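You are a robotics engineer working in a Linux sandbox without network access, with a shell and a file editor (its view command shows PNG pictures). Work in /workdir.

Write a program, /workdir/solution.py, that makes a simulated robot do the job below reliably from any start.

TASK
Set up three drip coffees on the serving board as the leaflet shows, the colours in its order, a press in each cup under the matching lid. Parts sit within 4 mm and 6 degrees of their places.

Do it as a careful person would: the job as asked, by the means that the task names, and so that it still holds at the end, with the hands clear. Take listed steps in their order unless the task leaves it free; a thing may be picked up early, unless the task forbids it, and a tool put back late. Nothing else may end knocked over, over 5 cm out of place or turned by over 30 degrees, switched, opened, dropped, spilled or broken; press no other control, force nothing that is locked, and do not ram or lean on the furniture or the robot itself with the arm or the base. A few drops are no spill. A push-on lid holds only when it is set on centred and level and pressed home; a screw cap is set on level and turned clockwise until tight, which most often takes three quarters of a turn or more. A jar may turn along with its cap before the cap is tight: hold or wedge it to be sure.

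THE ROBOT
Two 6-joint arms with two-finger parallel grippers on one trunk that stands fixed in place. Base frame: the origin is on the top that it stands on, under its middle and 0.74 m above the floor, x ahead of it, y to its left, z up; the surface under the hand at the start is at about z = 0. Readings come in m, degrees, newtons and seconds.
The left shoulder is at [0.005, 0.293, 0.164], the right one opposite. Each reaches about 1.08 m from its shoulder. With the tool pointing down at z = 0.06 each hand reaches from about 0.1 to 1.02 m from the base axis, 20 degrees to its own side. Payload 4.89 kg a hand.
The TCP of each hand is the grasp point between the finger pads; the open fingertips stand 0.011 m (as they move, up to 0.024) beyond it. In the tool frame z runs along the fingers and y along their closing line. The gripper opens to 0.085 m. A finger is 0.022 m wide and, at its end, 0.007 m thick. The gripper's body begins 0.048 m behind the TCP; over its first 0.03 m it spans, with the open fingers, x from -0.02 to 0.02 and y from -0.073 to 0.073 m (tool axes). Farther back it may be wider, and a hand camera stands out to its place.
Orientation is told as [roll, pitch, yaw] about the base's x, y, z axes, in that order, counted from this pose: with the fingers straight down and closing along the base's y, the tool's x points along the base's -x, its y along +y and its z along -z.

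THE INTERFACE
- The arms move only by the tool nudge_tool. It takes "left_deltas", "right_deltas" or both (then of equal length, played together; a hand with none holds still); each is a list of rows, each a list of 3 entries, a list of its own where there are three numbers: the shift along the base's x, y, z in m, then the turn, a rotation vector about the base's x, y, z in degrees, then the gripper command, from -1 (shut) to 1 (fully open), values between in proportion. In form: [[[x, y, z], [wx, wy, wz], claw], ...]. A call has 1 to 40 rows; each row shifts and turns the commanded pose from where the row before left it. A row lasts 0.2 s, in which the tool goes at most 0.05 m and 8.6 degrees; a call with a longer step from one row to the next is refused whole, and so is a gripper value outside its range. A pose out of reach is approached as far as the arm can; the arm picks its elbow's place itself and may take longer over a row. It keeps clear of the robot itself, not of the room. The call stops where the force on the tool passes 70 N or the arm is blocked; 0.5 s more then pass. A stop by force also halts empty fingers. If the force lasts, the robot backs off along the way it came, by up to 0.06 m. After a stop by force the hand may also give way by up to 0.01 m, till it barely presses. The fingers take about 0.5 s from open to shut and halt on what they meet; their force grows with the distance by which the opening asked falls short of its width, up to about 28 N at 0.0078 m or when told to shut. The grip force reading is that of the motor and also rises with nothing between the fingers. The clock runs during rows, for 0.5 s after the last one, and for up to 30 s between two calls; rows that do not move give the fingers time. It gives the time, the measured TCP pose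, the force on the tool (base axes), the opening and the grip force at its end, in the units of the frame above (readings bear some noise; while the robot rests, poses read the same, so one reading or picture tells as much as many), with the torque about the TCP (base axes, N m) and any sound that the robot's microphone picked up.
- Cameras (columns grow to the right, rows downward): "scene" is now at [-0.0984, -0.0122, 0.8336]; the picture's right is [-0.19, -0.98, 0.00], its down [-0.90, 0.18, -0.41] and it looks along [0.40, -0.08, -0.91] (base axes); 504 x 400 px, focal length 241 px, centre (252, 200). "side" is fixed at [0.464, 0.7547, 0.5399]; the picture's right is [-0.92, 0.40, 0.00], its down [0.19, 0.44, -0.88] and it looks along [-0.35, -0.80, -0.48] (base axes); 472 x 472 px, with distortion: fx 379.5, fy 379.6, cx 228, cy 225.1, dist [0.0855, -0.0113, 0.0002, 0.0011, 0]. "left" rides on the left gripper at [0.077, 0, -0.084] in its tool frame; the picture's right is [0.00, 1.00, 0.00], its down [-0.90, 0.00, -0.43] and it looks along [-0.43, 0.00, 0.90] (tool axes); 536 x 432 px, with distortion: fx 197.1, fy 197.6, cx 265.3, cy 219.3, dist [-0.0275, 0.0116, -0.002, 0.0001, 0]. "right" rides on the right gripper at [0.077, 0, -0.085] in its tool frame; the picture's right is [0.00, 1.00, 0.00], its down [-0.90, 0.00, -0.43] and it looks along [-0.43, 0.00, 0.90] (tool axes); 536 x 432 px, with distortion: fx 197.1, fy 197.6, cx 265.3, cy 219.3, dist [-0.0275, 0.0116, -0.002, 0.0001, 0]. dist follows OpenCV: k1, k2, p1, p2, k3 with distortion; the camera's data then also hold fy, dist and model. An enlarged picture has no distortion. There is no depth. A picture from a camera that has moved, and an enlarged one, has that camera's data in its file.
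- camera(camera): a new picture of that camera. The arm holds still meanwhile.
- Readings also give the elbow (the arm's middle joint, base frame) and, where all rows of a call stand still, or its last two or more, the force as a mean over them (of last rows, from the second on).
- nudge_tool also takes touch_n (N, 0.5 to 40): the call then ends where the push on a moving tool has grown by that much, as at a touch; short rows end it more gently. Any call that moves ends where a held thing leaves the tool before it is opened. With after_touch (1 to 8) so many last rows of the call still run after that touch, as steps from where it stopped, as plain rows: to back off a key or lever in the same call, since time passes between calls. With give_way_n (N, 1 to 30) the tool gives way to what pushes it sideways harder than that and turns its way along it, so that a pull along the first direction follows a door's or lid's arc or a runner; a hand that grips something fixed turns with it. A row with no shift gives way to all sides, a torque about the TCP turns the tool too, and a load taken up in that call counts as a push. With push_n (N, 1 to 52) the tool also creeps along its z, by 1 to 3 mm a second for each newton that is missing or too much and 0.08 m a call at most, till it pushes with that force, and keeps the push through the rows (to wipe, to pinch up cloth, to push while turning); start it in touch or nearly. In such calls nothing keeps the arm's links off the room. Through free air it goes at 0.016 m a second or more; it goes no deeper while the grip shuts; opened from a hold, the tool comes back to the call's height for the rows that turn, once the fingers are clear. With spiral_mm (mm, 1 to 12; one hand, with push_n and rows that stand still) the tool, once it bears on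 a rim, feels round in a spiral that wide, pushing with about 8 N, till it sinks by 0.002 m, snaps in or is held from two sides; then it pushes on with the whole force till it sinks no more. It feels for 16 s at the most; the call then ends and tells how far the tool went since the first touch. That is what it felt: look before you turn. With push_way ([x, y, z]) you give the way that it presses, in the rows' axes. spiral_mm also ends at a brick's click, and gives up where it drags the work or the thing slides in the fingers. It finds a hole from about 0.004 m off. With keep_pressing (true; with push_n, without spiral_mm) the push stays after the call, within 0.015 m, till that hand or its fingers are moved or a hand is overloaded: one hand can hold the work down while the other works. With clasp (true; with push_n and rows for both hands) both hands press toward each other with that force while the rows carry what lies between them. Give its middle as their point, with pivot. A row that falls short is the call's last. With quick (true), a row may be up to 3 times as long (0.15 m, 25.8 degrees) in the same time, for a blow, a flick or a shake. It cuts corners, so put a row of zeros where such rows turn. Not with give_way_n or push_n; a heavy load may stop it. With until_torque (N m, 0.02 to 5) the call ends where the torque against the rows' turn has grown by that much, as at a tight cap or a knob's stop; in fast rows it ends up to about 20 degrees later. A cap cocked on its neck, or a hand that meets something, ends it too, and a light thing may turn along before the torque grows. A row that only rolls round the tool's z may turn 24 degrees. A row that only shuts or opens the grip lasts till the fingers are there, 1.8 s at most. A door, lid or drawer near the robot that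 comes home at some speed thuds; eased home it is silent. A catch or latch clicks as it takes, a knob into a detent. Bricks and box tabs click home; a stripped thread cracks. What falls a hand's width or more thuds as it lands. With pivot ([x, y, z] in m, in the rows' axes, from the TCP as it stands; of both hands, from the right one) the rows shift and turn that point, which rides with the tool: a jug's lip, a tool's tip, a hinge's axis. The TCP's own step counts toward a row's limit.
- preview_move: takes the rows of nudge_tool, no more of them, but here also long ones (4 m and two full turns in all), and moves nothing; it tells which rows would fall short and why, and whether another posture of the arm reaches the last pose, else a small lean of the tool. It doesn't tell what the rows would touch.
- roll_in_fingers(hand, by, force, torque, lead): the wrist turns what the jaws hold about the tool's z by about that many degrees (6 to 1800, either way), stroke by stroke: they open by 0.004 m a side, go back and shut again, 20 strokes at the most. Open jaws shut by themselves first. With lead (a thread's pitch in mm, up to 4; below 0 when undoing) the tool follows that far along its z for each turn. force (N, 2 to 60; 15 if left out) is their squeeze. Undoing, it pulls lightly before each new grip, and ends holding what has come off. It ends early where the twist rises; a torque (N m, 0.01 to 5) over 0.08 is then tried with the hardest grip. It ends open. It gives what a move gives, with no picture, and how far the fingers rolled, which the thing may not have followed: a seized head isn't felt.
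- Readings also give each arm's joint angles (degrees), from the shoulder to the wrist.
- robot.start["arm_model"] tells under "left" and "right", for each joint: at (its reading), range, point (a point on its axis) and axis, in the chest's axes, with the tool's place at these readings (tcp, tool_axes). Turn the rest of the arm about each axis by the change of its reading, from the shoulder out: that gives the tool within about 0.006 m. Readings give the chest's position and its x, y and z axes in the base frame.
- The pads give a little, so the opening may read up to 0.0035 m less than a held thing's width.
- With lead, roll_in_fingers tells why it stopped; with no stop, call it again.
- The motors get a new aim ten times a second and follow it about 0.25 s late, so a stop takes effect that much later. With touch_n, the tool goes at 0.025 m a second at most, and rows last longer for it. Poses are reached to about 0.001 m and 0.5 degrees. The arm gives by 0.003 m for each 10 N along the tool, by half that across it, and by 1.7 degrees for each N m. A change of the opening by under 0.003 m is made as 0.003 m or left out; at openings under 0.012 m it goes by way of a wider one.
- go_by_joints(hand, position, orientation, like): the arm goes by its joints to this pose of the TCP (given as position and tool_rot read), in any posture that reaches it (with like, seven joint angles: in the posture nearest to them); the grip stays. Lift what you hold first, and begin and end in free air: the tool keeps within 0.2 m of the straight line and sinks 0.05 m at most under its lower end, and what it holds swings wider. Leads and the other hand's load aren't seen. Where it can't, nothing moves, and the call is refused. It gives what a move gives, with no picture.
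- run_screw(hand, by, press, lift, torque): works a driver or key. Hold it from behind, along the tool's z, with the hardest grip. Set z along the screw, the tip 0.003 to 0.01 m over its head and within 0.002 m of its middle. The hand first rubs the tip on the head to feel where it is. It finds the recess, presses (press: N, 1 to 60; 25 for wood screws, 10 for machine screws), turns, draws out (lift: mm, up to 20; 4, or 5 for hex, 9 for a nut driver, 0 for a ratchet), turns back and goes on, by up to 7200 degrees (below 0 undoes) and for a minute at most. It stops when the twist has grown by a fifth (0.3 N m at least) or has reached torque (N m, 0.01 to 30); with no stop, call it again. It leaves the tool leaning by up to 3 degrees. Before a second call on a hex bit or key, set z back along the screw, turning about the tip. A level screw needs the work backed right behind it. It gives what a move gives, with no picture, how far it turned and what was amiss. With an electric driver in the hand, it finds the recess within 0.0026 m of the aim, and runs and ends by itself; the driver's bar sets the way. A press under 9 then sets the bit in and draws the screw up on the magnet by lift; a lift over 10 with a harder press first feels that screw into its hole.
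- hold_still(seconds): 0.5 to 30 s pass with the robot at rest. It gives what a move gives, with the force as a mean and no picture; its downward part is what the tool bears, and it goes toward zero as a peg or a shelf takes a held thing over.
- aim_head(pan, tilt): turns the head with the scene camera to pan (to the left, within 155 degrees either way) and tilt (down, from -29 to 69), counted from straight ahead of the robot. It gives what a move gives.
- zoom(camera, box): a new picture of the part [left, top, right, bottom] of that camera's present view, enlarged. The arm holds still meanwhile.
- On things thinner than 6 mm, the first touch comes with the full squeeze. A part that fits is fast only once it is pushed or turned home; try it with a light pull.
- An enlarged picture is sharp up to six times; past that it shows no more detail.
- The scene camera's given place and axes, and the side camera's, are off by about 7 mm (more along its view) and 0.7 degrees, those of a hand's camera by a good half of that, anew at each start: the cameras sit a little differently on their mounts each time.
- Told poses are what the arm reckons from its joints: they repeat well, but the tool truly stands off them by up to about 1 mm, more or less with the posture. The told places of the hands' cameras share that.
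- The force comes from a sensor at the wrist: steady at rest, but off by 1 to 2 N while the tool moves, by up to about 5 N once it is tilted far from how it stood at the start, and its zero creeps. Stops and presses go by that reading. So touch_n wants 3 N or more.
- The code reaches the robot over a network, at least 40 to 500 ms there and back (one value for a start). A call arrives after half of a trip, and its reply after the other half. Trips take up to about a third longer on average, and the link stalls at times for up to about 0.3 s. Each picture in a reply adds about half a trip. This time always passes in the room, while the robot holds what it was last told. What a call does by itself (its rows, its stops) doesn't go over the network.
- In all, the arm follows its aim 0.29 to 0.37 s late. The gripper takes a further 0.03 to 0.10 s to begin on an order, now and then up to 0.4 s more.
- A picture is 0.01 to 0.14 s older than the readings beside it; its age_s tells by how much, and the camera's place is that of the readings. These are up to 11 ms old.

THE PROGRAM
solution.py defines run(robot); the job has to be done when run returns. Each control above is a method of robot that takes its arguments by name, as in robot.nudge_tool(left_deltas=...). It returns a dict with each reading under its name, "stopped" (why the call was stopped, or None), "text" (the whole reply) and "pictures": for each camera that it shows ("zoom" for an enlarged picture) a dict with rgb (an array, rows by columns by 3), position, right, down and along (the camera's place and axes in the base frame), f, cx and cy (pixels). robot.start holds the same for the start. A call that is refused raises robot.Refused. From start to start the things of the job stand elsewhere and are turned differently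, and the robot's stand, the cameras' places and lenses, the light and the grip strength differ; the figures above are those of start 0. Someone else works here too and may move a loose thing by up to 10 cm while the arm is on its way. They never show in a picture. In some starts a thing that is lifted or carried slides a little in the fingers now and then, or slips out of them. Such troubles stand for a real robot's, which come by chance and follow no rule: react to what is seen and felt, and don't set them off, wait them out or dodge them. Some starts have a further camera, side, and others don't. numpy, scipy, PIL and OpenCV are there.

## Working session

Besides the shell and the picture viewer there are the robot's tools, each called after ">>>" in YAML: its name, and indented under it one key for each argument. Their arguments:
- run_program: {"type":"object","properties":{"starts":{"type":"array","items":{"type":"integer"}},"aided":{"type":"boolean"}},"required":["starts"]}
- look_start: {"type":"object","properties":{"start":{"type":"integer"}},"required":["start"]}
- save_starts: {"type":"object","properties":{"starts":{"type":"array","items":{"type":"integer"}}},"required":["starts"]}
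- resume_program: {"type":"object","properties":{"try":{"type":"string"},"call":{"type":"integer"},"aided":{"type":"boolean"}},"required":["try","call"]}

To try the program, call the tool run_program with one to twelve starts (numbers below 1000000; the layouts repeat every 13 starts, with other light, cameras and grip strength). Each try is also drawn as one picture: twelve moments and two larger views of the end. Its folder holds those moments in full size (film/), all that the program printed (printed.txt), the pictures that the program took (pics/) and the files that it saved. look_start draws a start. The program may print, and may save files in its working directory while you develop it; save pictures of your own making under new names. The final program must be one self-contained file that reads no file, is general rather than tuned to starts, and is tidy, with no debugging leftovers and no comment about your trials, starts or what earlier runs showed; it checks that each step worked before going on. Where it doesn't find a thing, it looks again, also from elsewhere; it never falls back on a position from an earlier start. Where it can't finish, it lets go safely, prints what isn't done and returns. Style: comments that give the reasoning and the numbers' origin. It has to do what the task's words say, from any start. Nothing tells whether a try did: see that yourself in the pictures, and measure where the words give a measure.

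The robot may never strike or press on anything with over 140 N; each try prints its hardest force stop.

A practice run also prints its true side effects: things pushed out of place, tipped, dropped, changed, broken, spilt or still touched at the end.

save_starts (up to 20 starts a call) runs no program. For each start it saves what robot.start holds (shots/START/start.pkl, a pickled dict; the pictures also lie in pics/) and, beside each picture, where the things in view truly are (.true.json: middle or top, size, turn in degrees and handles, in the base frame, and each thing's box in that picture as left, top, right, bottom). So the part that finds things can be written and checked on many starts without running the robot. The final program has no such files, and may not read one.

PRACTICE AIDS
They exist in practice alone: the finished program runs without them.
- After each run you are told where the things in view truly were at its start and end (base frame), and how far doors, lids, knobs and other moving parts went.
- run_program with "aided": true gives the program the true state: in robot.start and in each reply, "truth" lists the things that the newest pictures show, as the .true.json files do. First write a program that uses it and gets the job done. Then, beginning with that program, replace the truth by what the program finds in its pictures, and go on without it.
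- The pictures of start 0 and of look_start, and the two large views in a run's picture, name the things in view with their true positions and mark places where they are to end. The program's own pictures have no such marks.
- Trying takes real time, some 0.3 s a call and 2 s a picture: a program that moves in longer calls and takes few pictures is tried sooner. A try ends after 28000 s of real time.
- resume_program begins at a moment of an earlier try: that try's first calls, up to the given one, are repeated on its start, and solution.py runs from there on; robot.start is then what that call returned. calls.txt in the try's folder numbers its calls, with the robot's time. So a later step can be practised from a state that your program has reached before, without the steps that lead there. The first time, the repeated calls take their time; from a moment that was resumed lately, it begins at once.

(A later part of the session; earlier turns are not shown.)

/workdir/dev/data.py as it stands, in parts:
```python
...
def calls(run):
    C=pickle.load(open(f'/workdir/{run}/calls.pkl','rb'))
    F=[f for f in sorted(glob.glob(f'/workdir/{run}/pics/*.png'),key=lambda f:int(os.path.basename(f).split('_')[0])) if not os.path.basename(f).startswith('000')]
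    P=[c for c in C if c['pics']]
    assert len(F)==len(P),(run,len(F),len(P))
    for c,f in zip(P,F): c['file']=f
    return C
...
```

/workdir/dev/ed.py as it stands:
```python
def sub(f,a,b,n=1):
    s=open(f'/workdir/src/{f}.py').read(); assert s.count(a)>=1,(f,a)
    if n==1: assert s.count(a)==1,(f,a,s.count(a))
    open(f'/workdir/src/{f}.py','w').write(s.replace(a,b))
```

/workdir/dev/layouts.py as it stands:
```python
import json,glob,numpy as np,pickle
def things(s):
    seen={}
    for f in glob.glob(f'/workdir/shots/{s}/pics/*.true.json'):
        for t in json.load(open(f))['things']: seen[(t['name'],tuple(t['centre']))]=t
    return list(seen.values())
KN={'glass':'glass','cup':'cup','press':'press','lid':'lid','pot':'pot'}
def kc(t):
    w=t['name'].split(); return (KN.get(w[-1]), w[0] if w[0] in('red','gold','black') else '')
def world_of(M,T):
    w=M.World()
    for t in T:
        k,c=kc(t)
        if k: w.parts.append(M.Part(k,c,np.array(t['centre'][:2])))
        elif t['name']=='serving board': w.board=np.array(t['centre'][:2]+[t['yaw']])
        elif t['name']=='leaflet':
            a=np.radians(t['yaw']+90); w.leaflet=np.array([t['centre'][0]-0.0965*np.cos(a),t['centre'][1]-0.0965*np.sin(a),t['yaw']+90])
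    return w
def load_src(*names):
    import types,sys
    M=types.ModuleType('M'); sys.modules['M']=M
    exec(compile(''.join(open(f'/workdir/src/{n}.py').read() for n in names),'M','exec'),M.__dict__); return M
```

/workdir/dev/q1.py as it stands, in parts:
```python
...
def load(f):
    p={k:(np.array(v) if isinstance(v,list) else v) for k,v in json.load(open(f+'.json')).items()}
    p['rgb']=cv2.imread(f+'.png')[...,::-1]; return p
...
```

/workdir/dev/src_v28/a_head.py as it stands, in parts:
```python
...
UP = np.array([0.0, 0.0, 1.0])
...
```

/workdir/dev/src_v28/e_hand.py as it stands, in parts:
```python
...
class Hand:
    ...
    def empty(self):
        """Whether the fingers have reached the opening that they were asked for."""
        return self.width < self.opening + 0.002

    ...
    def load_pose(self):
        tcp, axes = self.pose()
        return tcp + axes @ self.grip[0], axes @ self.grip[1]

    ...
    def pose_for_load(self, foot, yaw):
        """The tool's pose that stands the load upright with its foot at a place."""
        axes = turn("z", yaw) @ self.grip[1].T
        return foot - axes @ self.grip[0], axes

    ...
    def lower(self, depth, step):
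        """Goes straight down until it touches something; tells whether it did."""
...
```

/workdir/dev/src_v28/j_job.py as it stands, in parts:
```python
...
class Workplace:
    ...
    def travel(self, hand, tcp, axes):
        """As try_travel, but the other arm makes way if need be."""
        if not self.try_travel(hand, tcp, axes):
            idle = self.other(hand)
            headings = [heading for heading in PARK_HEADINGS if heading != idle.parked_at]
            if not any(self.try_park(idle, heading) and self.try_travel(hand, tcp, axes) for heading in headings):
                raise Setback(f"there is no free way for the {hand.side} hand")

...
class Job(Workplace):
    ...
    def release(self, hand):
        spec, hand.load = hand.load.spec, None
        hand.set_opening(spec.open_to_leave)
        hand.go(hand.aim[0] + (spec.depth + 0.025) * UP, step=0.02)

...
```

View /workdir/runs/028_start1304/film.png

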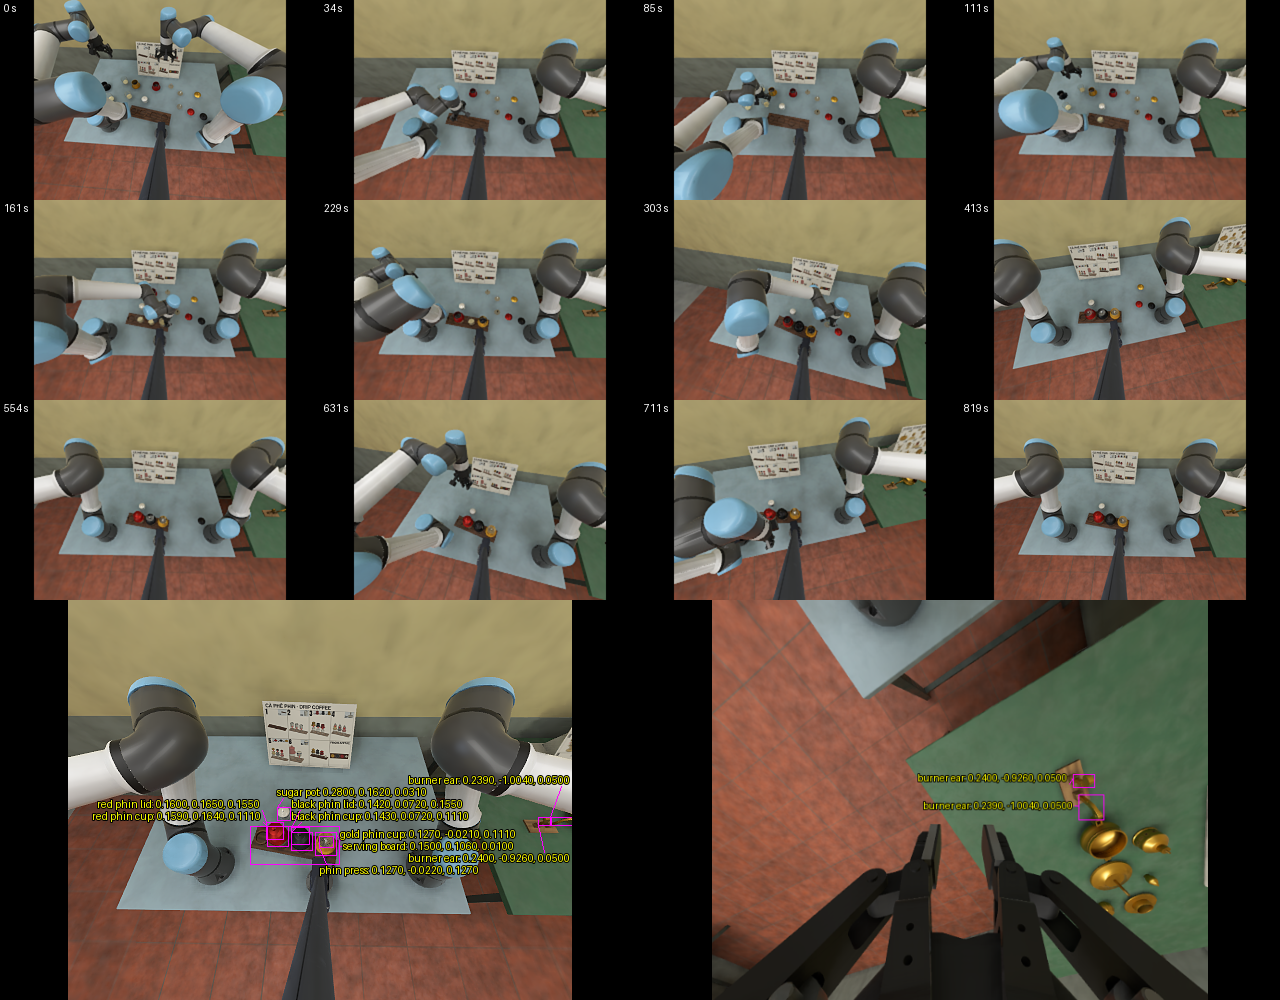

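```bash
cd /workdir && grep -n "load\|take \|PLAN" runs/028_start1304/log.txt | cut -c1-170; cat > /tmp/q.py <<'E'
import sys; sys.path.insert(0,'/workdir/dev')
from data import *
C=calls('runs/028_start1304')
for a,b in ((156,163),(263,271),(290,300)):
    for c in C[a:b]:
        r=c['reply']
        s='left' if a<280 else 'right'
        rows=c['args'].get(s+'_deltas')
        print(c['n'],c['name'],c['tag'][:3],r.get('time_s'),r.get(s+'_position'),r.get(s+'_grip_width'),r.get(s+'_finger_force'),r.get(s+'_contact_force'),len(rows) if rows else '',r.get('stopped'))
    print()
print(C[268]['reply']['text'])
print(np.round([r[0] for r in C[268]['args']['left_deltas']],3))
print(np.round([r[0]+r[1] for r in C[295]['args']['right_deltas']],3))
E
python /tmp/q.py
```

```text
15:[42] PLAN glass [0.3054 0.3065] -> 2 [0.1603 0.1619] left park 120.0 lean 0.0 0.0 -40.0 0.1
18:[54]   take True 0.0569
20:[58]   load firm 0.59 slid 0.65 0.25 off [ 1.2 -0.3 -0.1] tilt 0.1 w 0.0569 
23:[64] PLAN glass [0.4615 0.3752] -> 1 [0.1434 0.0694] left park 120.0 lean 0.0 10.0 -50.0 0.2
26:[74]   take True 0.0583
28:[78]   load firm 0.55 slid 0.62 0.30 off [ 0.6 -0.1  0. ] tilt 0.1 w 0.0583 
31:[83] PLAN glass [0.2723 0.4641] -> 0 [ 0.1266 -0.023 ] left park 120.0 lean 12.0 20.0 -60.0 1.3
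34:[93]   take True 0.0576
36:[97]   load firm 0.72 slid 0.73 0.73 off [-0.  -0.3 -0.6] tilt 0.2 w 0.0576 
39:[104] PLAN red cup [0.4182 0.068 ] -> 2 [0.1603 0.1619] left park 120.0 lean 0.0 -30.0 -40.0 0.0
42:[113]   take True 0.0598
45:[117]   load firm 0.91 slid 0.92 0.92 off [ 0.8 -0.6 -0.7] tilt 0.2 w 0.0598 
48:[122] PLAN gold cup [0.435  0.2697] -> 0 [ 0.1266 -0.023 ] left park 120.0 lean 0.0 -10.0 -60.0 0.2
51:[133]   take True 0.0598
54:[137]   load firm 0.92 slid 0.92 0.92 off [0.1 0.2 0.2] tilt 0.4 w 0.0598 
57:[143] PLAN black cup [0.3962 0.5499] -> 1 [0.1434 0.0694] left park 120.0 lean 0.0 40.0 -50.0 0.3
61:[150]   take False 0.0824
62:[150] PLAN black cup [0.3908 0.6172] -> 1 [0.1434 0.0694] left park 120.0 lean 0.0 50.0 -50.0 0.3
77:[177] PLAN black cup [0.3868 0.619 ] -> 1 [0.1434 0.0694] left park 120.0 lean 12.0 50.0 -50.0 1.3
80:[188]   take True 0.059
83:[192]   load firm 0.61 slid 0.87 0.87 off [-0.1 -0.5 -0.7] tilt 1.1 w 0.0587 
86:[197] PLAN press [ 0.2291 -0.1558] -> 0 [ 0.1266 -0.023 ] left park 120.0 lean 0.0 -60.0 -60.0 0.0
89:[206]   take True 0.0115
92:[210]   load firm 0.64 slid 0.65 0.54 off [-0.2 -0.5  0.1] tilt 0.0 w 0.0115 
95:[215] PLAN press [ 0.3759 -0.1595] -> 1 [0.1434 0.0694] left park 120.0 lean 0.0 -50.0 -50.0 0.0
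98:[225]   take True 0.0119
101:[229]   load firm 0.71 slid 0.71 0.71 off [ 0.1 -0.1 -0.2] tilt 0.1 w 0.0119 
104:[234] PLAN press [ 0.4489 -0.0702] -> 2 [0.1603 0.1619] left park 120.0 lean 0.0 -40.0 -40.0 0.0
107:[244]   take True 0.0119
110:[248]   load firm 0.71 slid 0.70 0.70 off [-0.1 -0.5  0.5] tilt 0.0 w 0.0119 
113:[255] PLAN gold lid [ 0.3689 -0.3188] -> 0 [ 0.1266 -0.023 ] left park 150.0 lean 0.0 -60.0 -60.0 0.3
116:[267]   take True 0.014
126:[283] PLAN gold lid [ 0.3558 -0.3115] -> 0 [ 0.1266 -0.023 ] right park 120.0 lean 0.0 0.0 60.0 0.7
129:[294]   take True 0.014
172:[360] PLAN red lid [ 0.1958 -0.2483] -> 2 [0.1603 0.1619] right park 120.0 lean 12.0 30.0 -20.0 1.5
175:[369]   take True 0.014
178:[373]   load firm 0.75 slid 0.77 0.78 off [ 1.8 -1.8 -1. ] tilt 0.1 w 0.014 
181:[381] PLAN black lid [ 0.1619 -0.3505] -> 1 [0.1434 0.0694] left park 150.0 lean 36.0 30.0 20.0 5.9
184:[397]   take True 0.014
187:[401]   load firm 0.59 slid 0.77 0.77 off [ 2.3  0.1 -0.1] tilt 4.7 w 0.014 
157 nudge_tool ('settle', 'take', 'carry_out') 241.4 [0.3906, 0.6177, 0.0913] 0.0824 0.1 [-0.7, -0.3, -0.1] 2 None
158 nudge_tool ('settle', 'take', 'carry_out') 242.6 [0.3907, 0.6168, 0.091] 0.0824 0.0 [-0.3, 0.1, 0.0] 2 None
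159 nudge_tool ('lower', 'take', 'carry_out') 244.9 [0.3911, 0.6166, 0.055] 0.0824 0.1 [-0.2, 0.2, -0.2] 8 None
160 nudge_tool ('set_opening', 'take', 'carry_out') 246.1 [0.391, 0.6165, 0.0553] 0.0598 26.2 [-0.2, 0.3, 1.0] 1 None
161 nudge_tool ('follow', 'go', 'take') 248.4 [0.3911, 0.6165, 0.0855] 0.0468 0.4 [-0.5, -0.1, -0.9] 6 stopped in row 6 (left hand): the held thing left the tool; the commanded pose is now the measured one
162 preview_move ('try_travel', 'try_park', 'park_both') None None None None None 26 None
163 nudge_tool ('follow', 'try_travel', 'try_park') 254.7 [0.0258, 0.7466, 0.3598] 0.0464 0.1 [0.0, -0.1, -0.2] 27 None

264 nudge_tool ('settle', 'take', 'carry_out') 392.4 [0.3693, -0.3192, 0.0694] 0.0425 0.1 [-0.3, -0.3, -0.2] 2 None
265 nudge_tool ('lower', 'take', 'carry_out') 394.2 [0.3692, -0.3193, 0.0474] 0.0425 0.0 [-0.2, -0.4, 0.0] 5 None
266 nudge_tool ('set_opening', 'take', 'carry_out') 396.1 [0.3692, -0.3193, 0.0476] 0.014 26.5 [-0.1, -0.4, 0.3] 1 None
267 nudge_tool ('follow', 'go', 'take') 398.0 [0.3694, -0.3193, 0.0775] 0.014 27.0 [-0.2, -0.4, -0.8] 6 None
268 preview_move ('try_travel', 'travel', 'put') None None None None None 15 None
269 nudge_tool ('follow', 'try_travel', 'travel') 400.7 [0.3036, -0.2541, 0.1627] 0.0 21.5 [-0.1, 0.0, -0.4] 16 stopped in row 9 (left hand): the held thing left the tool; the commanded pose is now the measured one
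270 preview_move ('try_travel', 'try_park', 'park_both') None None None None None 30 None
271 preview_move ('try_travel', 'try_park', 'park_both') None None None None None 15 None

291 nudge_tool ('settle', 'take', 'carry_out') 429.6 [0.3668, -0.3109, 0.0697] 0.0421 0.0 [-0.4, 0.0, -0.2] 2 None
292 nudge_tool ('lower', 'take', 'carry_out') 431.4 [0.3667, -0.3108, 0.0478] 0.0421 0.1 [0.0, 0.5, -0.8] 5 None
293 nudge_tool ('set_opening', 'take', 'carry_out') 432.7 [0.3667, -0.3108, 0.0478] 0.014 26.5 [-0.4, 0.5, -0.3] 1 None
294 nudge_tool ('follow', 'go', 'take') 434.7 [0.3667, -0.3107, 0.078] 0.014 26.8 [0.5, 0.6, -1.4] 6 None
295 preview_move ('try_travel', 'travel', 'put') None None None None None 20 None
296 nudge_tool ('follow', 'try_travel', 'travel') 438.1 [0.3431, -0.1706, 0.2236] 0.0 19.6 [0.2, -0.3, -0.6] 21 stopped in row 11 (right hand): the held thing left the tool; the commanded pose is now the measured one
297 preview_move ('try_travel', 'try_park', 'park_both') None None None None None 23 None
298 nudge_tool ('follow', 'try_travel', 'try_park') 443.8 [0.0258, -0.7467, 0.3602] 0.0 20.4 [0.8, 0.1, -0.1] 24 None
299 aim_head ('survey', 'work', 'run') 445.1 [0.026, -0.7467, 0.3602] 0.0 20.5 [0.6, -0.1, -0.6]  None
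300 camera ('survey', 'work', 'run') None None None None None  None

time_s: 400.7
left_position: [0.3036, -0.2541, 0.1627]
left_tool_rot: [0.0, -0.1, -60.0]
left_contact_force: [-0.1, 0.0, -0.4]
left_wrist_torque: [0.04, -0.06, 0.03]
left_grip_width: 0.0
left_finger_force: 21.5
left_joint angles: [59.4, 32.7, 0.0, 74.7, 107.5, 90.0, -0.7]
left_elbow: [0.1711, 0.219, 0.5219]
right_position: [-0.1324, -0.6864, 0.3597]
right_tool_rot: [0.0, 0.1, -150.0]
right_contact_force: [0.9, 0.0, -0.5]
right_wrist_torque: [0.01, 0.11, 0.0]
right_grip_width: 0.0853
right_finger_force: 0.2
right_joint angles: [-149.9, -26.2, 0.0, 107.9, 81.6, 90.0, 0.1]
right_elbow: [0.2259, -0.3319, 0.545]
left joints allow a turn about the tool's z of: [170.0, -170.0]
chest position: [-0.0002, 0.0001, 0.1638]
chest axes: [[1.0, 0.0, 0.0], [0.0, 1.0, 0.0], [0.0, 0.0, 1.0]]
head pan, tilt: [12.0, 58.1]
heard: thud
stopped in row 9 (left hand): the held thing left the tool; the commanded pose is now the measured one
[[ 0.     0.     0.009]
 [ 0.     0.     0.021]
 [ 0.     0.     0.026]
 [ 0.     0.     0.021]
 [ 0.     0.     0.009]
 [-0.01   0.01   0.   ]
 [-0.022  0.022  0.   ]
 [-0.028  0.029  0.   ]
 [-0.027  0.029  0.   ]
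 [-0.027  0.03   0.   ]
 [-0.026  0.03   0.001]
 [-0.023  0.029  0.015]
 [-0.023  0.029  0.016]
 [-0.017  0.023  0.012]
 [-0.007  0.01   0.005]
 [ 0.     0.     0.   ]]
[[ 0.000e+00  0.000e+00  1.200e-02  0.000e+00  0.000e+00  0.000e+00]
 [ 0.000e+00  0.000e+00  2.700e-02  0.000e+00  0.000e+00  0.000e+00]
 [ 0.000e+00  0.000e+00  3.400e-02  0.000e+00  0.000e+00  0.000e+00]
 [ 0.000e+00  0.000e+00  3.400e-02  0.000e+00  0.000e+00  0.000e+00]
 [ 0.000e+00  0.000e+00  2.700e-02  0.000e+00  0.000e+00  0.000e+00]
 [ 0.000e+00  0.000e+00  1.200e-02  0.000e+00  0.000e+00  0.000e+00]
 [ 0.000e+00  1.300e-02  0.000e+00 -0.000e+00  4.000e-03  2.285e+00]
 [-1.000e-03  2.900e-02  0.000e+00 -1.000e-03  8.000e-03  4.999e+00]
 [-5.000e-03  3.700e-02  0.000e+00 -2.000e-03  1.000e-02  6.119e+00]
 [-9.000e-03  3.600e-02  0.000e+00 -3.000e-03  9.000e-03  5.853e+00]
 [-1.300e-02  3.500e-02  0.000e+00 -4.000e-03  9.000e-03  5.620e+00]
 [-1.700e-02  3.400e-02  0.000e+00 -4.000e-03  8.000e-03  5.415e+00]
 [-2.000e-02  3.200e-02  0.000e+00 -5.000e-03  7.000e-03  5.228e+00]
 [-2.300e-02  3.000e-02  0.000e+00 -5.000e-03  7.000e-03  5.062e+00]
 [-2.600e-02  2.700e-02  0.000e+00 -6.000e-03  6.000e-03  4.907e+00]
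 [-2.800e-02  2.500e-02  0.000e+00 -6.000e-03  5.000e-03  4.768e+00]
 [-3.000e-02  2.200e-02  0.000e+00 -6.000e-03  5.000e-03  4.640e+00]
 [-2.500e-02  1.600e-02  0.000e+00 -5.000e-03  3.000e-03  3.549e+00]
 [-1.100e-02  6.000e-03  0.000e+00 -2.000e-03  1.000e-03  1.555e+00]
 [ 0.000e+00  0.000e+00 -1.100e-02  0.000e+00  0.000e+00  0.000e+00]
 [ 0.000e+00  0.000e+00  0.000e+00  0.000e+00  0.000e+00  0.000e+00]]
```

```bash
cd /workdir && cat src/d_plan.py
```

```text
# ---------------------------------------------------------------------------------------------
# Planning: which hand, how turned, and along which way
# ---------------------------------------------------------------------------------------------

# Gaps that the ball model has to show. The first three are where preview_move starts to object.
KEEP_FROM_OWN_ARM, KEEP_FROM_OTHER_ARM, KEEP_FROM_MAST, KEEP_FROM_THINGS = 0.027, 0.028, 0.004, 0.004
AMPLE_ROOM = 0.014                  # more room than this is not worth a worse posture
CARRY_CLEARANCE = 0.018             # at speed the arm cuts curves by a few mm
HOVER = 0.14                        # above a grasp; the camera then sees 0.16 m all round the part
TALLEST_LOOSE = KINDS["glass"].height
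LOWEST_WAY = TALLEST_LOOSE + 0.045  # for the TCP, which the fingertips stand up to 24 mm beyond
LEG_POSES = 41                      # so many are checked along a leg, 2 to 3 cm apart
CAMERA_IN_TOOL = np.array([0.077, 0.0, -0.084])
YAWS = np.arange(-180.0, 180.0, 10.0)
# The tool's lean for taking and for leaving a part, the best first.
LEANS = ((0.0, 0.0), (12.0, 12.0), (24.0, 24.0), (36.0, 36.0), (46.0, 46.0))
# A quarter turn stands a fallen part up. 70 degrees will do: from there each kind settles on its foot.
LEANS_TO_STAND_UP = ((-32.0, 58.0), (-16.0, 62.0), (52.0, -38.0), (-1.0, 69.0), (34.0, -40.0))
MOST_LEAN_IN_CUP = 12.0             # with more, the fingers would meet the cup's rim
# Where an idle arm waits: its heading, counted outward. It stays above the leaflet's height.
PARK_HEADINGS = (120.0, 150.0, 80.0, 20.0)
PARK_REACH, PARK_HEIGHT = 0.30, 0.36       # folded so far that the upper arm leans back by 26 degrees


def grasp_offset(spec, axes):
    """From a part's foot to the TCP that holds it.

    The point 12 mm behind the fingertips lies on the part's axis. A leaning pad's corner hangs
    lower than its middle, so the hold is that much higher.
    """
    along = axes[..., 2]
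    lean_sine = np.hypot(along[..., 0], along[..., 1])[..., None]
    return (spec.tip_z + 0.012 + 0.006 * lean_sine) * UP - (fingertip(spec.width) - 0.012) * along


def foot_in_tool(spec, lean):
    axes = tool_axes(0.0, lean)
    return -grasp_offset(spec, axes) @ axes


def yaws_to_take(part, lean):
    """A standing part is round. A fallen one is taken across its axis, with the wrist toward its top end."""
    return YAWS if part.lying is None else np.array([part.lying + (180.0 if lean < 0 else 0.0)])


def tcp_to_leave(part, goal, axes):
    """Where the TCP is when the part stands at its goal. Leant far over, the gripper needs 45 mm under it."""
    rise = 0.0 if part.lying is None else max(part.spec.hold, 0.045) - part.spec.axis_z
    return goal.foot + rise * UP + grasp_offset(part.spec, axes)


def look_past_load(goal, foot, tcp, axes):
    """The TCP moved back from over a seat until the held part no longer hides that from the camera."""
    radius, top = goal.spec.blocks[0]
    camera, toward_camera = tcp + axes @ CAMERA_IN_TOOL, unit(axes[..., 0] * [1, 1, 0])
    out, over_seat = ((camera - foot) * toward_camera).sum(axis=-1), camera[..., 2] - goal.z - goal.spec.entry
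    shadow = np.max([out + (radius + 0.004 - out) * over_seat / (camera[..., 2] - foot[2] - z)
                     for z in (0, top)], axis=0)
    return tcp - np.maximum(shadow + RINGS[0][2], 0)[..., None] * toward_camera


@dataclass
class Plan:
    part: Part
    goal: Part          # the same part as it will stand afterwards
    side: str
    park: float         # where the other arm waits meanwhile
    take_yaw: float
    take_lean: float
    leave_yaw: float
    leave_lean: float
    cost: float


class Planner:
    def __init__(self, world, shapes):
        self.world, self.shapes = world, shapes
        self.failures = Counter()       # by (part's name, side, lean), so that a next try differs

    def parked(self, side, heading, twist=0.0):
        shape = self.shapes[side]
        return shape.from_polar(*np.array([[shape.sign * heading], [PARK_REACH], [PARK_HEIGHT], [twist], [0.0]]))

    def room(self, side, tcp, axes, opening, other, without=(), keep=KEEP_FROM_THINGS):
        """By how much each pose exceeds the gaps it has to keep; below zero it can't be used."""
        body = self.shapes[side].body(tcp, axes, opening)
        room = np.full(len(tcp), -1.0)
        ok = body.reached
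        if ok.any():
            balls = body.balls()[ok]
            links = self.world.gap(body.bulk[ok]) - KEEP_FROM_THINGS
            room[ok] = np.min([gap_between(body.hand[ok], body.root[ok]) - KEEP_FROM_OWN_ARM,
                               gap_between(balls, MAST[None]) - KEEP_FROM_MAST,
                               gap_between(balls, other) - KEEP_FROM_OTHER_ARM,
                               self.world.gap(body.grip[ok], without) - keep,
                               np.where(links < 0, links, AMPLE_ROOM)], axis=0)     # their model errs on the safe side
        return room

    def room_to_take(self, side, part, axes, other):
        grasp = part.foot + grasp_offset(part.spec, axes)
        return np.min([self.room(side, grasp + rise * UP, axes, part.spec.open_to_take, other, (part,))
                       for rise in (0.0, 0.035, 0.08, HOVER)], axis=0)

    def room_under_load(self, tcp, axes, part, foot, keep):
        """As room, for the held part; foot is its place in the tool frame. It may slide down on the way."""
        lowest = tcp + axes @ foot - max(part.spec.depth - keep, 0) * UP
        points = lowest[:, None] + np.vstack([circle(part.spec.blocks[0][0], 0, 8)[:, :3], np.zeros(3)])
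        gap = self.world.gap(np.pad(points, ((0, 0), (0, 0), (0, 1))), [part])
        return np.minimum(gap, lowest[:, 2] - TALLEST_LOOSE) - keep      # a glass may have been moved anywhere

    def approach(self, part, goal, axes, foot):
        """For N postures of the tool: the TCP that looks at the seat and the TCP over it, as low as they can be."""
        if part.lying is not None:
            return 2 * [tcp_to_leave(part, goal, axes) + HOVER * UP]
        look, over = np.full((2, len(axes), 3), np.nan)
        for height in max(TALLEST_LOOSE, goal.z + goal.spec.entry) + CARRY_CLEARANCE + np.arange(0.003, 0.15, 0.01):
            left = np.isnan(look[:, 0])
            over[left] = at_height(goal.xy, height) - axes[left] @ foot
            back = look_past_load(goal, at_height(goal.xy, height), over[left], axes[left])
            room = [self.room_under_load(tcp, axes[left], part, foot, 0.008)
                    for tcp in (back, (back + over[left]) / 2, over[left])]
            look[left] = np.where(np.min(room, axis=0)[:, None] >= 0, back, np.nan)
            if not np.isnan(look).any():
                break
        return np.where(np.isnan(look), over, look), over

    def room_to_leave(self, side, part, goal, axes, look, over, other):
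        seat = [p for p in self.world.parts if np.linalg.norm(p.xy - goal.xy) < 0.02]
        down = tcp_to_leave(part, goal, axes)
        return np.min([self.room(side, tcp, axes, part.spec.open_to_leave, other, [part] + seat)
                       for tcp in (down, 0.7 * down + 0.3 * over, 0.3 * down + 0.7 * over, over, look)], axis=0)

    def posture_cost(self, side, xy, yaws, axes, room):
        """Little room costs most; a wrist turned far from its middle costs a little."""
        heading, _ = self.shapes[side].polar(np.broadcast_to(at_height(xy, 0), (len(axes), 3)), axes)
        cost = np.maximum(AMPLE_ROOM - room, 0) / AMPLE_ROOM * 3 + np.abs(wrap(yaws - heading)) / 300
        return np.where(room < 0, np.inf, cost)

    def waiting_places(self, side, headings):
        """Those of the headings at which an idle arm is clear of things, each with the arm's balls."""
        for heading in headings:
            body = self.shapes[side].body(*self.parked(side, heading), FULL_OPENING)
            if self.world.gap(body.bulk)[0] >= KEEP_FROM_THINGS:
                yield heading, body.balls()

    def best_plan(self, part, goal, parks, busy):
        """The best way to bring a part to its goal, or None.

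        parks lists the headings at which each arm can wait, the handiest first; busy is the arm at work.
        """
        best = None
        in_cup = part.kind == "press" and goal.ring is not None
        for rank, (lean, leave_lean) in enumerate(LEANS if part.lying is None else LEANS_TO_STAND_UP):
            if (in_cup and lean > MOST_LEAN_IN_CUP) or (best and best.cost < rank + 0.8):
                break
            yaws, foot = yaws_to_take(part, lean), foot_in_tool(part.spec, lean)
            taking, leaving = tool_axes(yaws, lean), tool_axes(YAWS, leave_lean)
            look, over = self.approach(part, goal, leaving, foot)
            for side, idle in (SIDES, SIDES[::-1]):
                for park, other in self.waiting_places(idle, parks[idle]):
                    take = self.posture_cost(side, part.xy, yaws, taking, self.room_to_take(side, part, taking, other))
                    if np.isinf(take.min()):
                        continue
                    room = self.room_to_leave(side, part, goal, leaving, look, over, other)
                    leave = self.posture_cost(side, goal.xy, YAWS, leaving, room)
                    both = take[:, None] + leave[None] + np.abs(wrap(yaws[:, None] - YAWS[None])) / 400
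                    i, j = np.unravel_index(both.argmin(), both.shape)
                    cost = (both[i, j] + rank + 0.3 * (park != parks[idle][0]) + 0.5 * (side != busy)
                            + 2 * self.failures[part.name, side, lean])
                    if cost >= (best.cost if best else np.inf):
                        continue
                    ends = (part.foot - taking[i] @ foot, taking[i]), (look[j], leaving[j])
                    if next(self.routes(side, *ends, part.spec.width, other, (part, foot)), None):
                        best = Plan(part, goal, side, park, yaws[i], lean, YAWS[j], leave_lean, cost)
                        if both[i, j] < 1.0:
                            break
        return best

    def free_spots(self, part):
        """Places to set a part aside, nearest first: in the open, with a hand's room all round.

        The table's side edges can be as near as 0.55 m to the robot's middle; these stay 7 cm inside that.
        """
        spots = np.array(list(itertools.product(np.arange(0.1, 0.5, 0.04), np.arange(-0.48, 0.49, 0.04))))
        open_all_round = self.world.clearing(spots, (part,)) > 0.07
        # An arm cannot work close to its own base or to the mast; the part's present spot is no gain.
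        shunned = [(shape.base[:2], 0.28) for shape in self.shapes.values()] + [((0, 0), 0.17), (part.xy, 0.06)]
        for centre, radius in shunned:
            open_all_round &= np.linalg.norm(spots - centre, axis=1) > radius
        return sorted(spots[open_all_round], key=lambda spot: np.linalg.norm(spot - part.xy))

    def plain_ways(self, start, goal, outward):
        """Ways between two poses in polar form, each a list of legs; the short and low ones come first.

        They swing round the arm's own base, as the arm itself does. Folding the arm for the swing is
        the only safe way while something tall might be under the shoulder unseen. From far across the
        table the arm has to start low, under the other one, and swing outward past the mast as it folds.
        """
        t = np.linspace(0, 1, LEG_POSES)
        if not self.world.tall_part_missing():
            for height in np.arange(max(min(start[2], goal[2]), LOWEST_WAY), 0.46, 0.02):
                for arch, bulge in itertools.product((0.0, 0.1), (0.0, 0.06, -0.12, 0.14)):
                    way = np.linspace(start, goal, len(t))
                    way[:, 2] = np.maximum(way[:, 2], height)
                    way[:, 1:3] += np.sin(np.pi * t)[:, None] * [bulge, arch]
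                    yield [way]
        leads = (0.0, 30.0) if outward * start[0] < -45 else (0.0,)
        for lead, first_rise in itertools.product(leads, (1.0, 0.24, 0.16)):
            for height, reach in itertools.product((PARK_HEIGHT, PARK_HEIGHT + 0.08), (PARK_REACH, PARK_REACH - 0.08)):
                corners = np.array([start, start, goal, goal])
                corners[:, 2], corners[1:3, 1] = height, reach
                corners[0, 2] = min(height, max(first_rise, start[2]))
                corners[1, 0] += outward * lead
                yield legs_through(corners)

    def detours(self, start, goal, room):
        """As plain_ways, for tight spots: by way of two poses out of a random sample. room judges poses."""
        if self.world.tall_part_missing():
            return
        random = np.random.default_rng(0)
        sides = []
        for end in (start, goal):
            column = end + np.outer(np.arange(0.0, 0.3, 0.01), [0, 0, 1, 0, 0])
            column = column[(room(column) >= 0) & (column[:, 2] >= LOWEST_WAY)]
            if not len(column):
                return
            posts = column[0] + random.uniform(-1, 1, (80, 5)) * [35, 0.25, 0.1, 30, 0] + [0, 0, 0.07, 0, 0]
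            posts = np.vstack([column[0], posts[(room(posts) >= 0) & (posts[:, 2] >= LOWEST_WAY)]])
            sides.append([(column[0], post) for post in posts if room(np.linspace(column[0], post, 21)).min() >= 0])
        choices = [np.array([*first, *second[::-1]]) for first, second in itertools.product(*sides)]
        in_metres = [0.01, 1, 1, 0.002, 0]      # about how far a degree of heading or twist moves the gripper
        choices.sort(key=lambda corners: np.linalg.norm(np.diff(corners, axis=0) * in_metres, axis=1).sum())
        yield from map(legs_through, choices[::len(choices) // 150 + 1])

    def routes(self, side, start, goal, opening, other, load=None):
        """The free ways from one pose to another, each as legs: up, across, down.

        load is the held part and its foot's place in the tool frame.
        """
        shape, without = self.shapes[side], [load[0]] if load else []

        def room_across(tcp, axes):
            room = self.room(side, tcp, axes, opening, other, without, CARRY_CLEARANCE)
            return np.minimum(room, self.room_under_load(tcp, axes, *load, CARRY_CLEARANCE)) if load else room

        ends = shape.to_polar(*start), shape.to_polar(*goal)
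        detours = self.detours(*ends, lambda poses: room_across(*shape.from_polar(*poses.T)) - 0.001)
        for way in itertools.chain(self.plain_ways(*ends, shape.sign), detours):
            tcp, axes = shape.from_polar(*np.vstack(way).T)
            # What the ends differ by from the polar form (a slight roll) is blended in along the way.
            t = np.linspace(0, 1, len(tcp))
            for weight, end, index in ((1 - t, start, 0), (t, goal, -1)):
                rest = Rotation.from_matrix(axes[index].T @ end[1]).as_rotvec()
                axes = axes @ Rotation.from_rotvec(weight[:, None] * rest).as_matrix()
                tcp[:, :2] += weight[:, None] * (end[0] - tcp[index])[:2]
            room = room_across(tcp, axes)
            # A high way may lead out of a tight spot, if it gets no tighter than that.
            tight = np.clip(room[0] - 0.002, -0.03, 0) if tcp[:, 2].min() > 0.3 else 0
            down = straight((tcp[-1], axes[-1]), goal)
            if room.min() >= tight and self.room(side, *down, opening, other, without).min() > -0.004:
                across = zip(np.split(tcp, len(way)), np.split(axes, len(way)))
                yield [straight(start, (tcp[0], axes[0])), *across, down]


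def legs_through(corners):
    return [np.linspace(a, b, LEG_POSES) for a, b in zip(corners, corners[1:])]


def straight(start, goal):
    """A leg from one pose to another: the TCP goes straight and the tool turns evenly."""
    t = np.linspace(0, 1, 9)[:, None]
    swing = Rotation.from_matrix(goal[1] @ start[1].T).as_rotvec()
    return start[0] + t * (goal[0] - start[0]), Rotation.from_rotvec(t * swing).as_matrix() @ start[1]
```

```bash
cd /workdir && cat > /tmp/q.py <<'E'
import sys; sys.path.insert(0,'/workdir/dev')
from data import *
for run in sorted(glob.glob('/workdir/runs/0*_start*')):
    p=run+'/printed.txt'
    txt=open(p).read() if os.path.exists(p) else ''
    L=open(run+'/log.txt').read().split('\n') if os.path.exists(run+'/log.txt') else []
    n=sum('take True' in l for l in L)
    slips=sum('left the tool' in l and 'SETBACK' in l for l in L) or txt.count('left the tool')
    odd=[]
    name=''
    for l in L:
        if 'PLAN' in l: name=l.split('PLAN ')[1].split(' [')[0]+' lean '+(l.split('lean ')[1].split()[0] if 'lean ' in l else '')
        m=re.search(r'off \[(.*?)\] tilt (\S+)',l)
        if m:
            o=[float(x) for x in m.group(1).split()]
            if abs(o[2])>2 or abs(o[0])>3.5 or float(m.group(2))>3.5: odd.append((name,o,float(m.group(2))))
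    if n>3: print(run[14:],'takes',n,'slips',slips,odd)
E
python /tmp/q.py
```

```text
016_start0 takes 10 slips 0 []
016_start1 takes 11 slips 1 []
017_start1 takes 6 slips 0 [('glass lean 12.0', [-2.1, 1.7, -18.4], 0.6)]
017_start11 takes 13 slips 1 [('glass lean 36.0', [-1.2, 2.1, -4.8], 2.4)]
017_start2 takes 14 slips 0 [('press lean 36.0', [0.2, -1.4, -2.1], 0.0)]
017_start3 takes 15 slips 0 [('glass lean 0.0', [-0.9, 0.3, -20.9], 0.4), ('black lid lean 0.0', [0.1, -0.7, -7.7], 0.6), ('pot lean 0.0', [-0.7, 0.8, 3.7], 3.3), ('pot lean 0.0', [-3.0, -0.1, 4.3], 0.5), ('pot lean 0.0', [-3.1, 0.2, 4.2], 0.3), ('pot lean 0.0', [-3.2, 0.6, 4.1], 0.2), ('pot lean 12.0', [-2.1, 0.6, 2.7], 0.6)]
017_start5 takes 14 slips 0 [('press lean 36.0', [-0.2, 0.9, -3.1], 0.3)]
017_start6 takes 14 slips 1 []
017_start8 takes 14 slips 0 [('press lean 36.0', [-1.3, 1.4, -2.7], 0.5)]
017_start9 takes 14 slips 0 []
019_start0 takes 13 slips 0 []
019_start1 takes 17 slips 1 [('black cup lean 0.0', [-0.3, 0.9, -4.8], 0.1), ('press lean 36.0', [-0.9, 0.7, -6.8], 0.9)]
019_start10 takes 13 slips 0 []
019_start12 takes 14 slips 0 [('red cup lean 0.0', [-0.4, 1.1, -4.7], 0.5), ('press lean 24.0', [0.5, -0.2, -3.3], 0.2)]
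019_start4 takes 16 slips 1 [('black lid lean 36.0', [2.2, -1.8, -1.1], 3.7)]
019_start7 takes 13 slips 0 []
020_start14 takes 16 slips 3 [('press lean 0.0', [-0.9, -1.3, -7.2], 1.1), ('press lean 46.0', [0.4, 0.7, -3.3], 0.0), ('press lean 0.0', [-1.9, -1.1, -4.9], 0.5)]
020_start15 takes 14 slips 0 []
020_start16 takes 14 slips 0 []
020_start17 takes 13 slips 2 [('black lid lean 36.0', [3.0, 1.1, -1.2], 4.8)]
020_start21 takes 14 slips 0 [('red lid lean 0.0', [1.8, 0.5, -4.9], 0.2)]
020_start22 takes 14 slips 1 [('red cup lean 0.0', [-0.6, -0.0, -23.3], 0.2)]
021_start18 takes 14 slips 0 []
021_start19 takes 13 slips 0 []
021_start20 takes 14 slips 1 []
021_start23 takes 13 slips 0 []
021_start24 takes 13 slips 0 []
021_start25 takes 14 slips 0 [('press lean 24.0', [1.3, -0.2, -4.8], 0.6)]
022_start1300 takes 13 slips 0 []
022_start1301 takes 14 slips 0 []
022_start1302 takes 14 slips 0 []
022_start1303 takes 14 slips 0 []
022_start1304 takes 6 slips 1 [('black cup lean 0.0', [1.9, -0.2, -5.8], 0.6)]
022_start1308 takes 14 slips 0 [('glass lean 46.0', [-0.4, 1.7, -2.3], 0.0)]
023_start10 takes 5 slips 0 []
023_start3 takes 5 slips 0 []
023_start7 takes 5 slips 0 []
024_start1 takes 5 slips 0 []
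024_start10 takes 7 slips 0 []
024_start7 takes 6 slips 0 []
025_start10 takes 8 slips 0 []
025_start12 takes 6 slips 0 []
025_start5 takes 8 slips 0 []
028_start1304 takes 13 slips 3 [('black lid lean 36.0', [2.3, 0.1, -0.1], 4.7)]
028_start2600 takes 13 slips 0 []
028_start2601 takes 14 slips 0 [('press lean 36.0', [-0.5, 0.5, -2.1], 0.1), ('red lid lean 0.0', [1.1, 1.0, -2.9], 0.4)]
028_start2602 takes 14 slips 0 [('press lean 0.0', [-1.4, -1.3, -7.7], 0.2)]
```

```bash
cd /workdir && for r in 016 017 019 020 021 022; do python dev/rep.py $r 2>&1 | grep -B0 -A1 "SLIP\|^runs" | grep -v "^--\|SETBACK\|take False\|lowered False 0 plans 1[34]$" | cut -c1-220; done; cat src/g_shapes.py
```

```text
runs/017_start0 no log
Traceback (most recent call last):
runs/019_start0 min seat 0.66 load 0.55 fit 0.05 lowered False 0 plans 15
runs/019_start1 min seat 0.7 load 0.58 fit 0.07 lowered False 0 plans 19
     SLIP gold cup take after 2.1 s from [0.4172, 0.3681, 0.0548] at [0.4169, 0.3678, 0.0854] False
        {('gold phin cup', (0.414, 0.373, 0.032), 0)}
runs/019_start4 min seat 0.73 load 0.53 fit 0.49 lowered False 0 plans 16
     SLIP pot travel after 18.4 s from [0.2849, 0.1611, 0.0463] at [0.2843, 0.1612, 0.1633] False
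        set()
runs/020_start14 min seat 0.74 load 0.51 fit 0.55 lowered False 0 plans 17
     SLIP gold cup take after 1.7 s from [0.4165, 0.3677, 0.0555] at [0.4165, 0.3677, 0.0855] False
        {('gold phin cup', (0.414, 0.367, 0.032), 0)}
     SLIP press travel after 4.3 s from [0.3872, -0.2761, 0.0539] at [0.3516, -0.2318, 0.2131] True
        {('phin press', (0.394, -0.289, 0.023), 0), ('phin press', (0.163, -0.344, 0.023), 0)}
     SLIP press travel after 4.8 s from [0.1683, -0.3387, 0.0557] at [0.1681, -0.3382, 0.1518] False
        {('phin press', (0.177, -0.355, 0.023), 0)}
runs/020_start17 min seat 0.64 load 0.54 fit 0.56 lowered False 0 plans 15
     SLIP glass take after 2.4 s from [0.4617, 0.3754, 0.069] at [0.462, 0.3754, 0.1003] False
        {('coffee glass', (0.462, 0.374, 0.039), 0), ('coffee glass', (0.271, 0.465, 0.039), 0)}
     SLIP press take after 1.6 s from [0.4505, -0.0705, 0.0544] at [0.4505, -0.0704, 0.0845] False
        {('phin press', (0.451, -0.072, 0.023), 0)}
runs/020_start22 min seat 0.72 load 0.55 fit 0.02 lowered False 0 plans 15
     SLIP press travel after 4.9 s from [0.4264, 0.0737, 0.0543] at [0.4013, -0.002, 0.1706] True
        {('phin press', (0.43, 0.051, 0.023), 0), ('phin press', (0.212, -0.179, 0.023), 0), ('phin press', (0.159, -0.266, 0.023), 0)}
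     SLIP red cup travel after 4.3 s from [0.4787, -0.0047, 0.0551] at [0.3977, -0.0132, 0.2469] True
        set()
runs/022_start1301 min seat 0.72 load 0.52 fit 0.0 lowered False 0 plans 16
runs/022_start1302 min seat 0.68 load 0.59 fit 0.06 lowered False 0 plans 15
runs/022_start1304 min seat 0.81 load 0.58 fit 0.05 lowered False 1 plans 7
     SLIP gold cup travel after 4.3 s from [0.432, 0.1961, 0.0557] at [0.4124, 0.1477, 0.1634] True
        set()
runs/022_start1308 min seat 0.65 load 0.56 fit 0.59 lowered False 2 plans 14
     [336]   lowered False [0.2 0.2 7.5] touch


class Shape:
    """A round part as the camera sees it. The numbers are (radius, height) in mm.

    solid is the section of what is opaque; circles are its sharp edges; walls are the stretches of
    the section whose flanks show against the background. The circles in telling are the ones that
    it is searched by, and those in face are where its colour is read. Those in underside show only
    when it has fallen over.
    """
    CELL = 0.00025

    def __init__(self, solid, circles, walls, telling, face, underside=()):
        self.circles, self.walls = np.array(circles) / 1000, np.array(walls).reshape(-1, 2, 2) / 1000
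        self.telling, self.underside = self.circles[:telling], np.array(underside) / 1000
        self.face = np.vstack([circle(r / 1000, z / 1000, 40 if z < 60 else 12)[:, :3] for r, z in face])
        section = np.array(solid) / 1000
        self.radius, self.top = section.max(axis=0)
        cells = np.zeros((int(self.top / self.CELL) + 3, int(self.radius / self.CELL) + 3), np.uint8)
        cv2.fillPoly(cells, [np.rint(section / self.CELL).astype(np.int32)], 1)
        self.cells = cv2.erode(cells, np.ones((3, 3))) > 0      # so that an edge does not hide itself

    def hides(self, points, eye):
        """Which points the part covers for an eye; both are given in the part's frame."""
        rays = unit(eye - points)
        nearest = -(points * rays).sum(axis=1, keepdims=True) + rays[:, 2:] * self.top / 2
        reach = np.hypot(self.radius, self.top / 2)
        steps = np.maximum(nearest + np.arange(-reach, reach, 0.001), 0.001)
        spots = points[:, None] + steps[..., None] * rays[:, None]
        rows = np.rint(spots[..., 2] / self.CELL).astype(int)
        columns = np.rint(np.hypot(spots[..., 0], spots[..., 1]) / self.CELL).astype(int)
        inside = self.cells[np.clip(rows, -1, len(self.cells) - 1), np.minimum(columns, self.cells.shape[1] - 1)]
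        return inside.any(axis=1)

    def outline(self, eye, more_circles=()):
        pieces = [circle(radius, z, int(10 + 1500 * radius)) for radius, z in (*self.circles, *more_circles)]
        bearing, distance = np.arctan2(eye[1], eye[0]), max(np.hypot(eye[0], eye[1]), 1e-6)
        for (r0, z0), (r1, z1) in self.walls:
            # A cone's flanks are where its radius at the eye's height is tangent to the line of sight.
            cosine = (r0 + (r1 - r0) * (eye[2] - z0) / (z1 - z0)) / distance
            for angle in (bearing + np.array([-1, 1]) * np.arccos(cosine) if abs(cosine) < 0.9 else ()):
                c, s = np.cos(angle), np.sin(angle)
                count = int(2 + 300 * (z1 - z0) * distance / np.linalg.norm(eye))
                pieces.append(line((r0 * c, r0 * s, z0), (r1 * c, r1 * s, z1), count))
        outline = np.vstack(pieces)
        return outline[~self.hides(outline[:, :3], eye)]


SHAPES = {
    # Of a glass, only the milk in it is opaque.
    "glass": Shape(solid=((0, 10.2), (21.7, 10.2), (24.6, 26.2), (0, 26.2)),
                   circles=((24.6, 26.2), (29.1, 78), (26.5, 78)),
                   walls=(((26.5, 3), (29.1, 78)),),
                   telling=1, face=((9, 26.5), (15, 26.5), (20, 26.5)), underside=((21.7, 10.2), (25.2, 0))),
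    "cup": Shape(solid=((0, 0), (24.5, 0), (24.5, 7), (40, 7), (41.1, 10.3), (39.3, 8), (29, 8), (29, 62), (30, 62),
                        (30, 64), (27.6, 64), (27.6, 25), (0, 25)),
                 circles=((41.1, 10.3), (29.9, 64), (27.6, 64)),
                 walls=(((29.3, 12), (29.3, 60)),),
                 telling=2, face=((33, 9), (36, 9), (28.8, 64.2)), underside=((24.5, 0), (40, 7))),
    "press": Shape(solid=((0, 0), (25.5, 0), (25.5, 4), (3, 3), (3, 28), (6, 28), (6, 46), (0, 46)),
                   circles=((25.5, 4), (5.5, 46)),
                   walls=(((3, 4), (3, 28)), ((6, 28), (6, 45))),
                   telling=1, face=((10, 4), (15, 4), (20, 4)), underside=((25.5, 0), (6, 28))),
    "lid": Shape(solid=((0, 0), (26, 0), (26, 7), (31.5, 8), (31.5, 9.5), (20, 19), (7, 21), (7.2, 36), (0, 36)),
                 circles=((31.5, 9.3), (7.2, 35.5)),
                 walls=(((7.1, 22), (7.2, 35)),),
                 telling=1, face=((15, 21), (23, 17), (27, 14))),
    "pot": Shape(solid=((0, 0), (22.6, 0), (23, 16), (26, 25), (26, 44), (21, 50), (5, 53), (5, 61), (0, 61)),
                 circles=((26, 43.7), (5, 60.8), (22.6, 0.4), (26.1, 40), (26.1, 34.2)),      # the last two: its band
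                 walls=(((23, 2), (23, 16)), ((26, 25), (26, 44))),
                 telling=1, face=((10, 53), (15, 52), (20, 51))),
}


def fallen_outline(kind):
    """The outline of a part on its side, in a frame at its foot with x toward its top end."""
    spec, shape = FALLEN[kind], SHAPES[kind]
    axes = turn("y", 90 + spec.droop)
    pose = spec.axis_z * UP - spec.hold * axes[:, 2], axes

    def outline(eye):
        rows = shape.outline(seen_from(pose, eye), shape.underside)
        return np.hstack([placed(pose, rows[:, :3]), rows[:, 3:] @ axes.T])

    return outline
```

```bash
cd /workdir && grep -n "\.empty" src/*.py dev/mock.py dev/topple.py; cat dev/ed.py; cat > /tmp/e.py <<'E'
import sys; sys.path.insert(0,'/workdir/dev')
from ed import sub
sub('a_head',"from collections import Counter\n","from collections import Counter\nfrom contextlib import suppress\n")
sub('e_hand','''    def empty(self):
        """Whether the fingers have reached the opening that they were asked for."""
        return self.width < self.opening + 0.002
''','''    def lost_load(self):
        """Whether the fingers, which should hold something, have reached the opening that they were asked for."""
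        return self.load is not None and self.width < self.opening + 0.002
''')
sub('j_job','''        plan, self.plan = self.plan, None
        if plan:
            self.planner.failures[plan.part.name, plan.side, plan.take_lean] += 1
        hand = self.hands[self.busy]
        if hand.load and hand.empty:
''','''        hand, plan, self.plan = self.hands[self.busy], self.plan, None
        if plan and not hand.lost_load:     # a slip comes by chance and says nothing against the plan
            self.planner.failures[plan.part.name, plan.side, plan.take_lean] += 1
            if hand.load:
                with suppress(Setback):
                    self.travel(hand, *hand.pose_for_load(hand.load.foot + 0.1 * UP, plan.take_yaw))
        if hand.lost_load:
''')
sub('j_job','''            try:
                self.travel(hand, *hand.pose_for_load(hand.load.foot + 0.1 * UP, plan.take_yaw))
            finally:
                # Wherever it has got to, the part is lowered until it stands; it is never dropped.
                hand.lower(hand.load_pose()[0][2] + 0.01, 0.005)
                hand.load.xy = hand.load_pose()[0][:2]
                self.release(hand)
''','''            # Wherever it has got to, the part is lowered until it stands; it is never dropped.
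            hand.lower(hand.load_pose()[0][2] + 0.01, 0.005)
            hand.load.xy = hand.load_pose()[0][:2]
            self.release(hand)
''')
E
python /tmp/e.py; sed -n '/def get_clear/,/def inspect/p' src/j_job.py
```

```text
src/j_job.py:452:        if hand.load and hand.empty:
def sub(f,a,b,n=1):
    s=open(f'/workdir/src/{f}.py').read(); assert s.count(a)>=1,(f,a)
    if n==1: assert s.count(a)==1,(f,a,s.count(a))
    open(f'/workdir/src/{f}.py','w').write(s.replace(a,b))
    def get_clear(self):
        """After a setback: puts back what is held and lifts the hand away."""
        hand, plan, self.plan = self.hands[self.busy], self.plan, None
        if plan and not hand.lost_load:     # a slip comes by chance and says nothing against the plan
            self.planner.failures[plan.part.name, plan.side, plan.take_lean] += 1
            if hand.load:
                with suppress(Setback):
                    self.travel(hand, *hand.pose_for_load(hand.load.foot + 0.1 * UP, plan.take_yaw))
        if hand.lost_load:
            # What slips out right over its seat mostly drops into it; anything else has to be found again.
            if plan and plan.goal.ring is not None and np.linalg.norm(hand.load_pose()[0][:2] - plan.goal.xy) < 0.01:
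                self.leave_at(hand, plan.goal)
            else:
                self.world.parts.remove(hand.load)
                hand.load = None
        elif hand.load:
            # Wherever it has got to, the part is lowered until it stands; it is never dropped.
            hand.lower(hand.load_pose()[0][2] + 0.01, 0.005)
            hand.load.xy = hand.load_pose()[0][:2]
            self.release(hand)

    def inspect(self):
```

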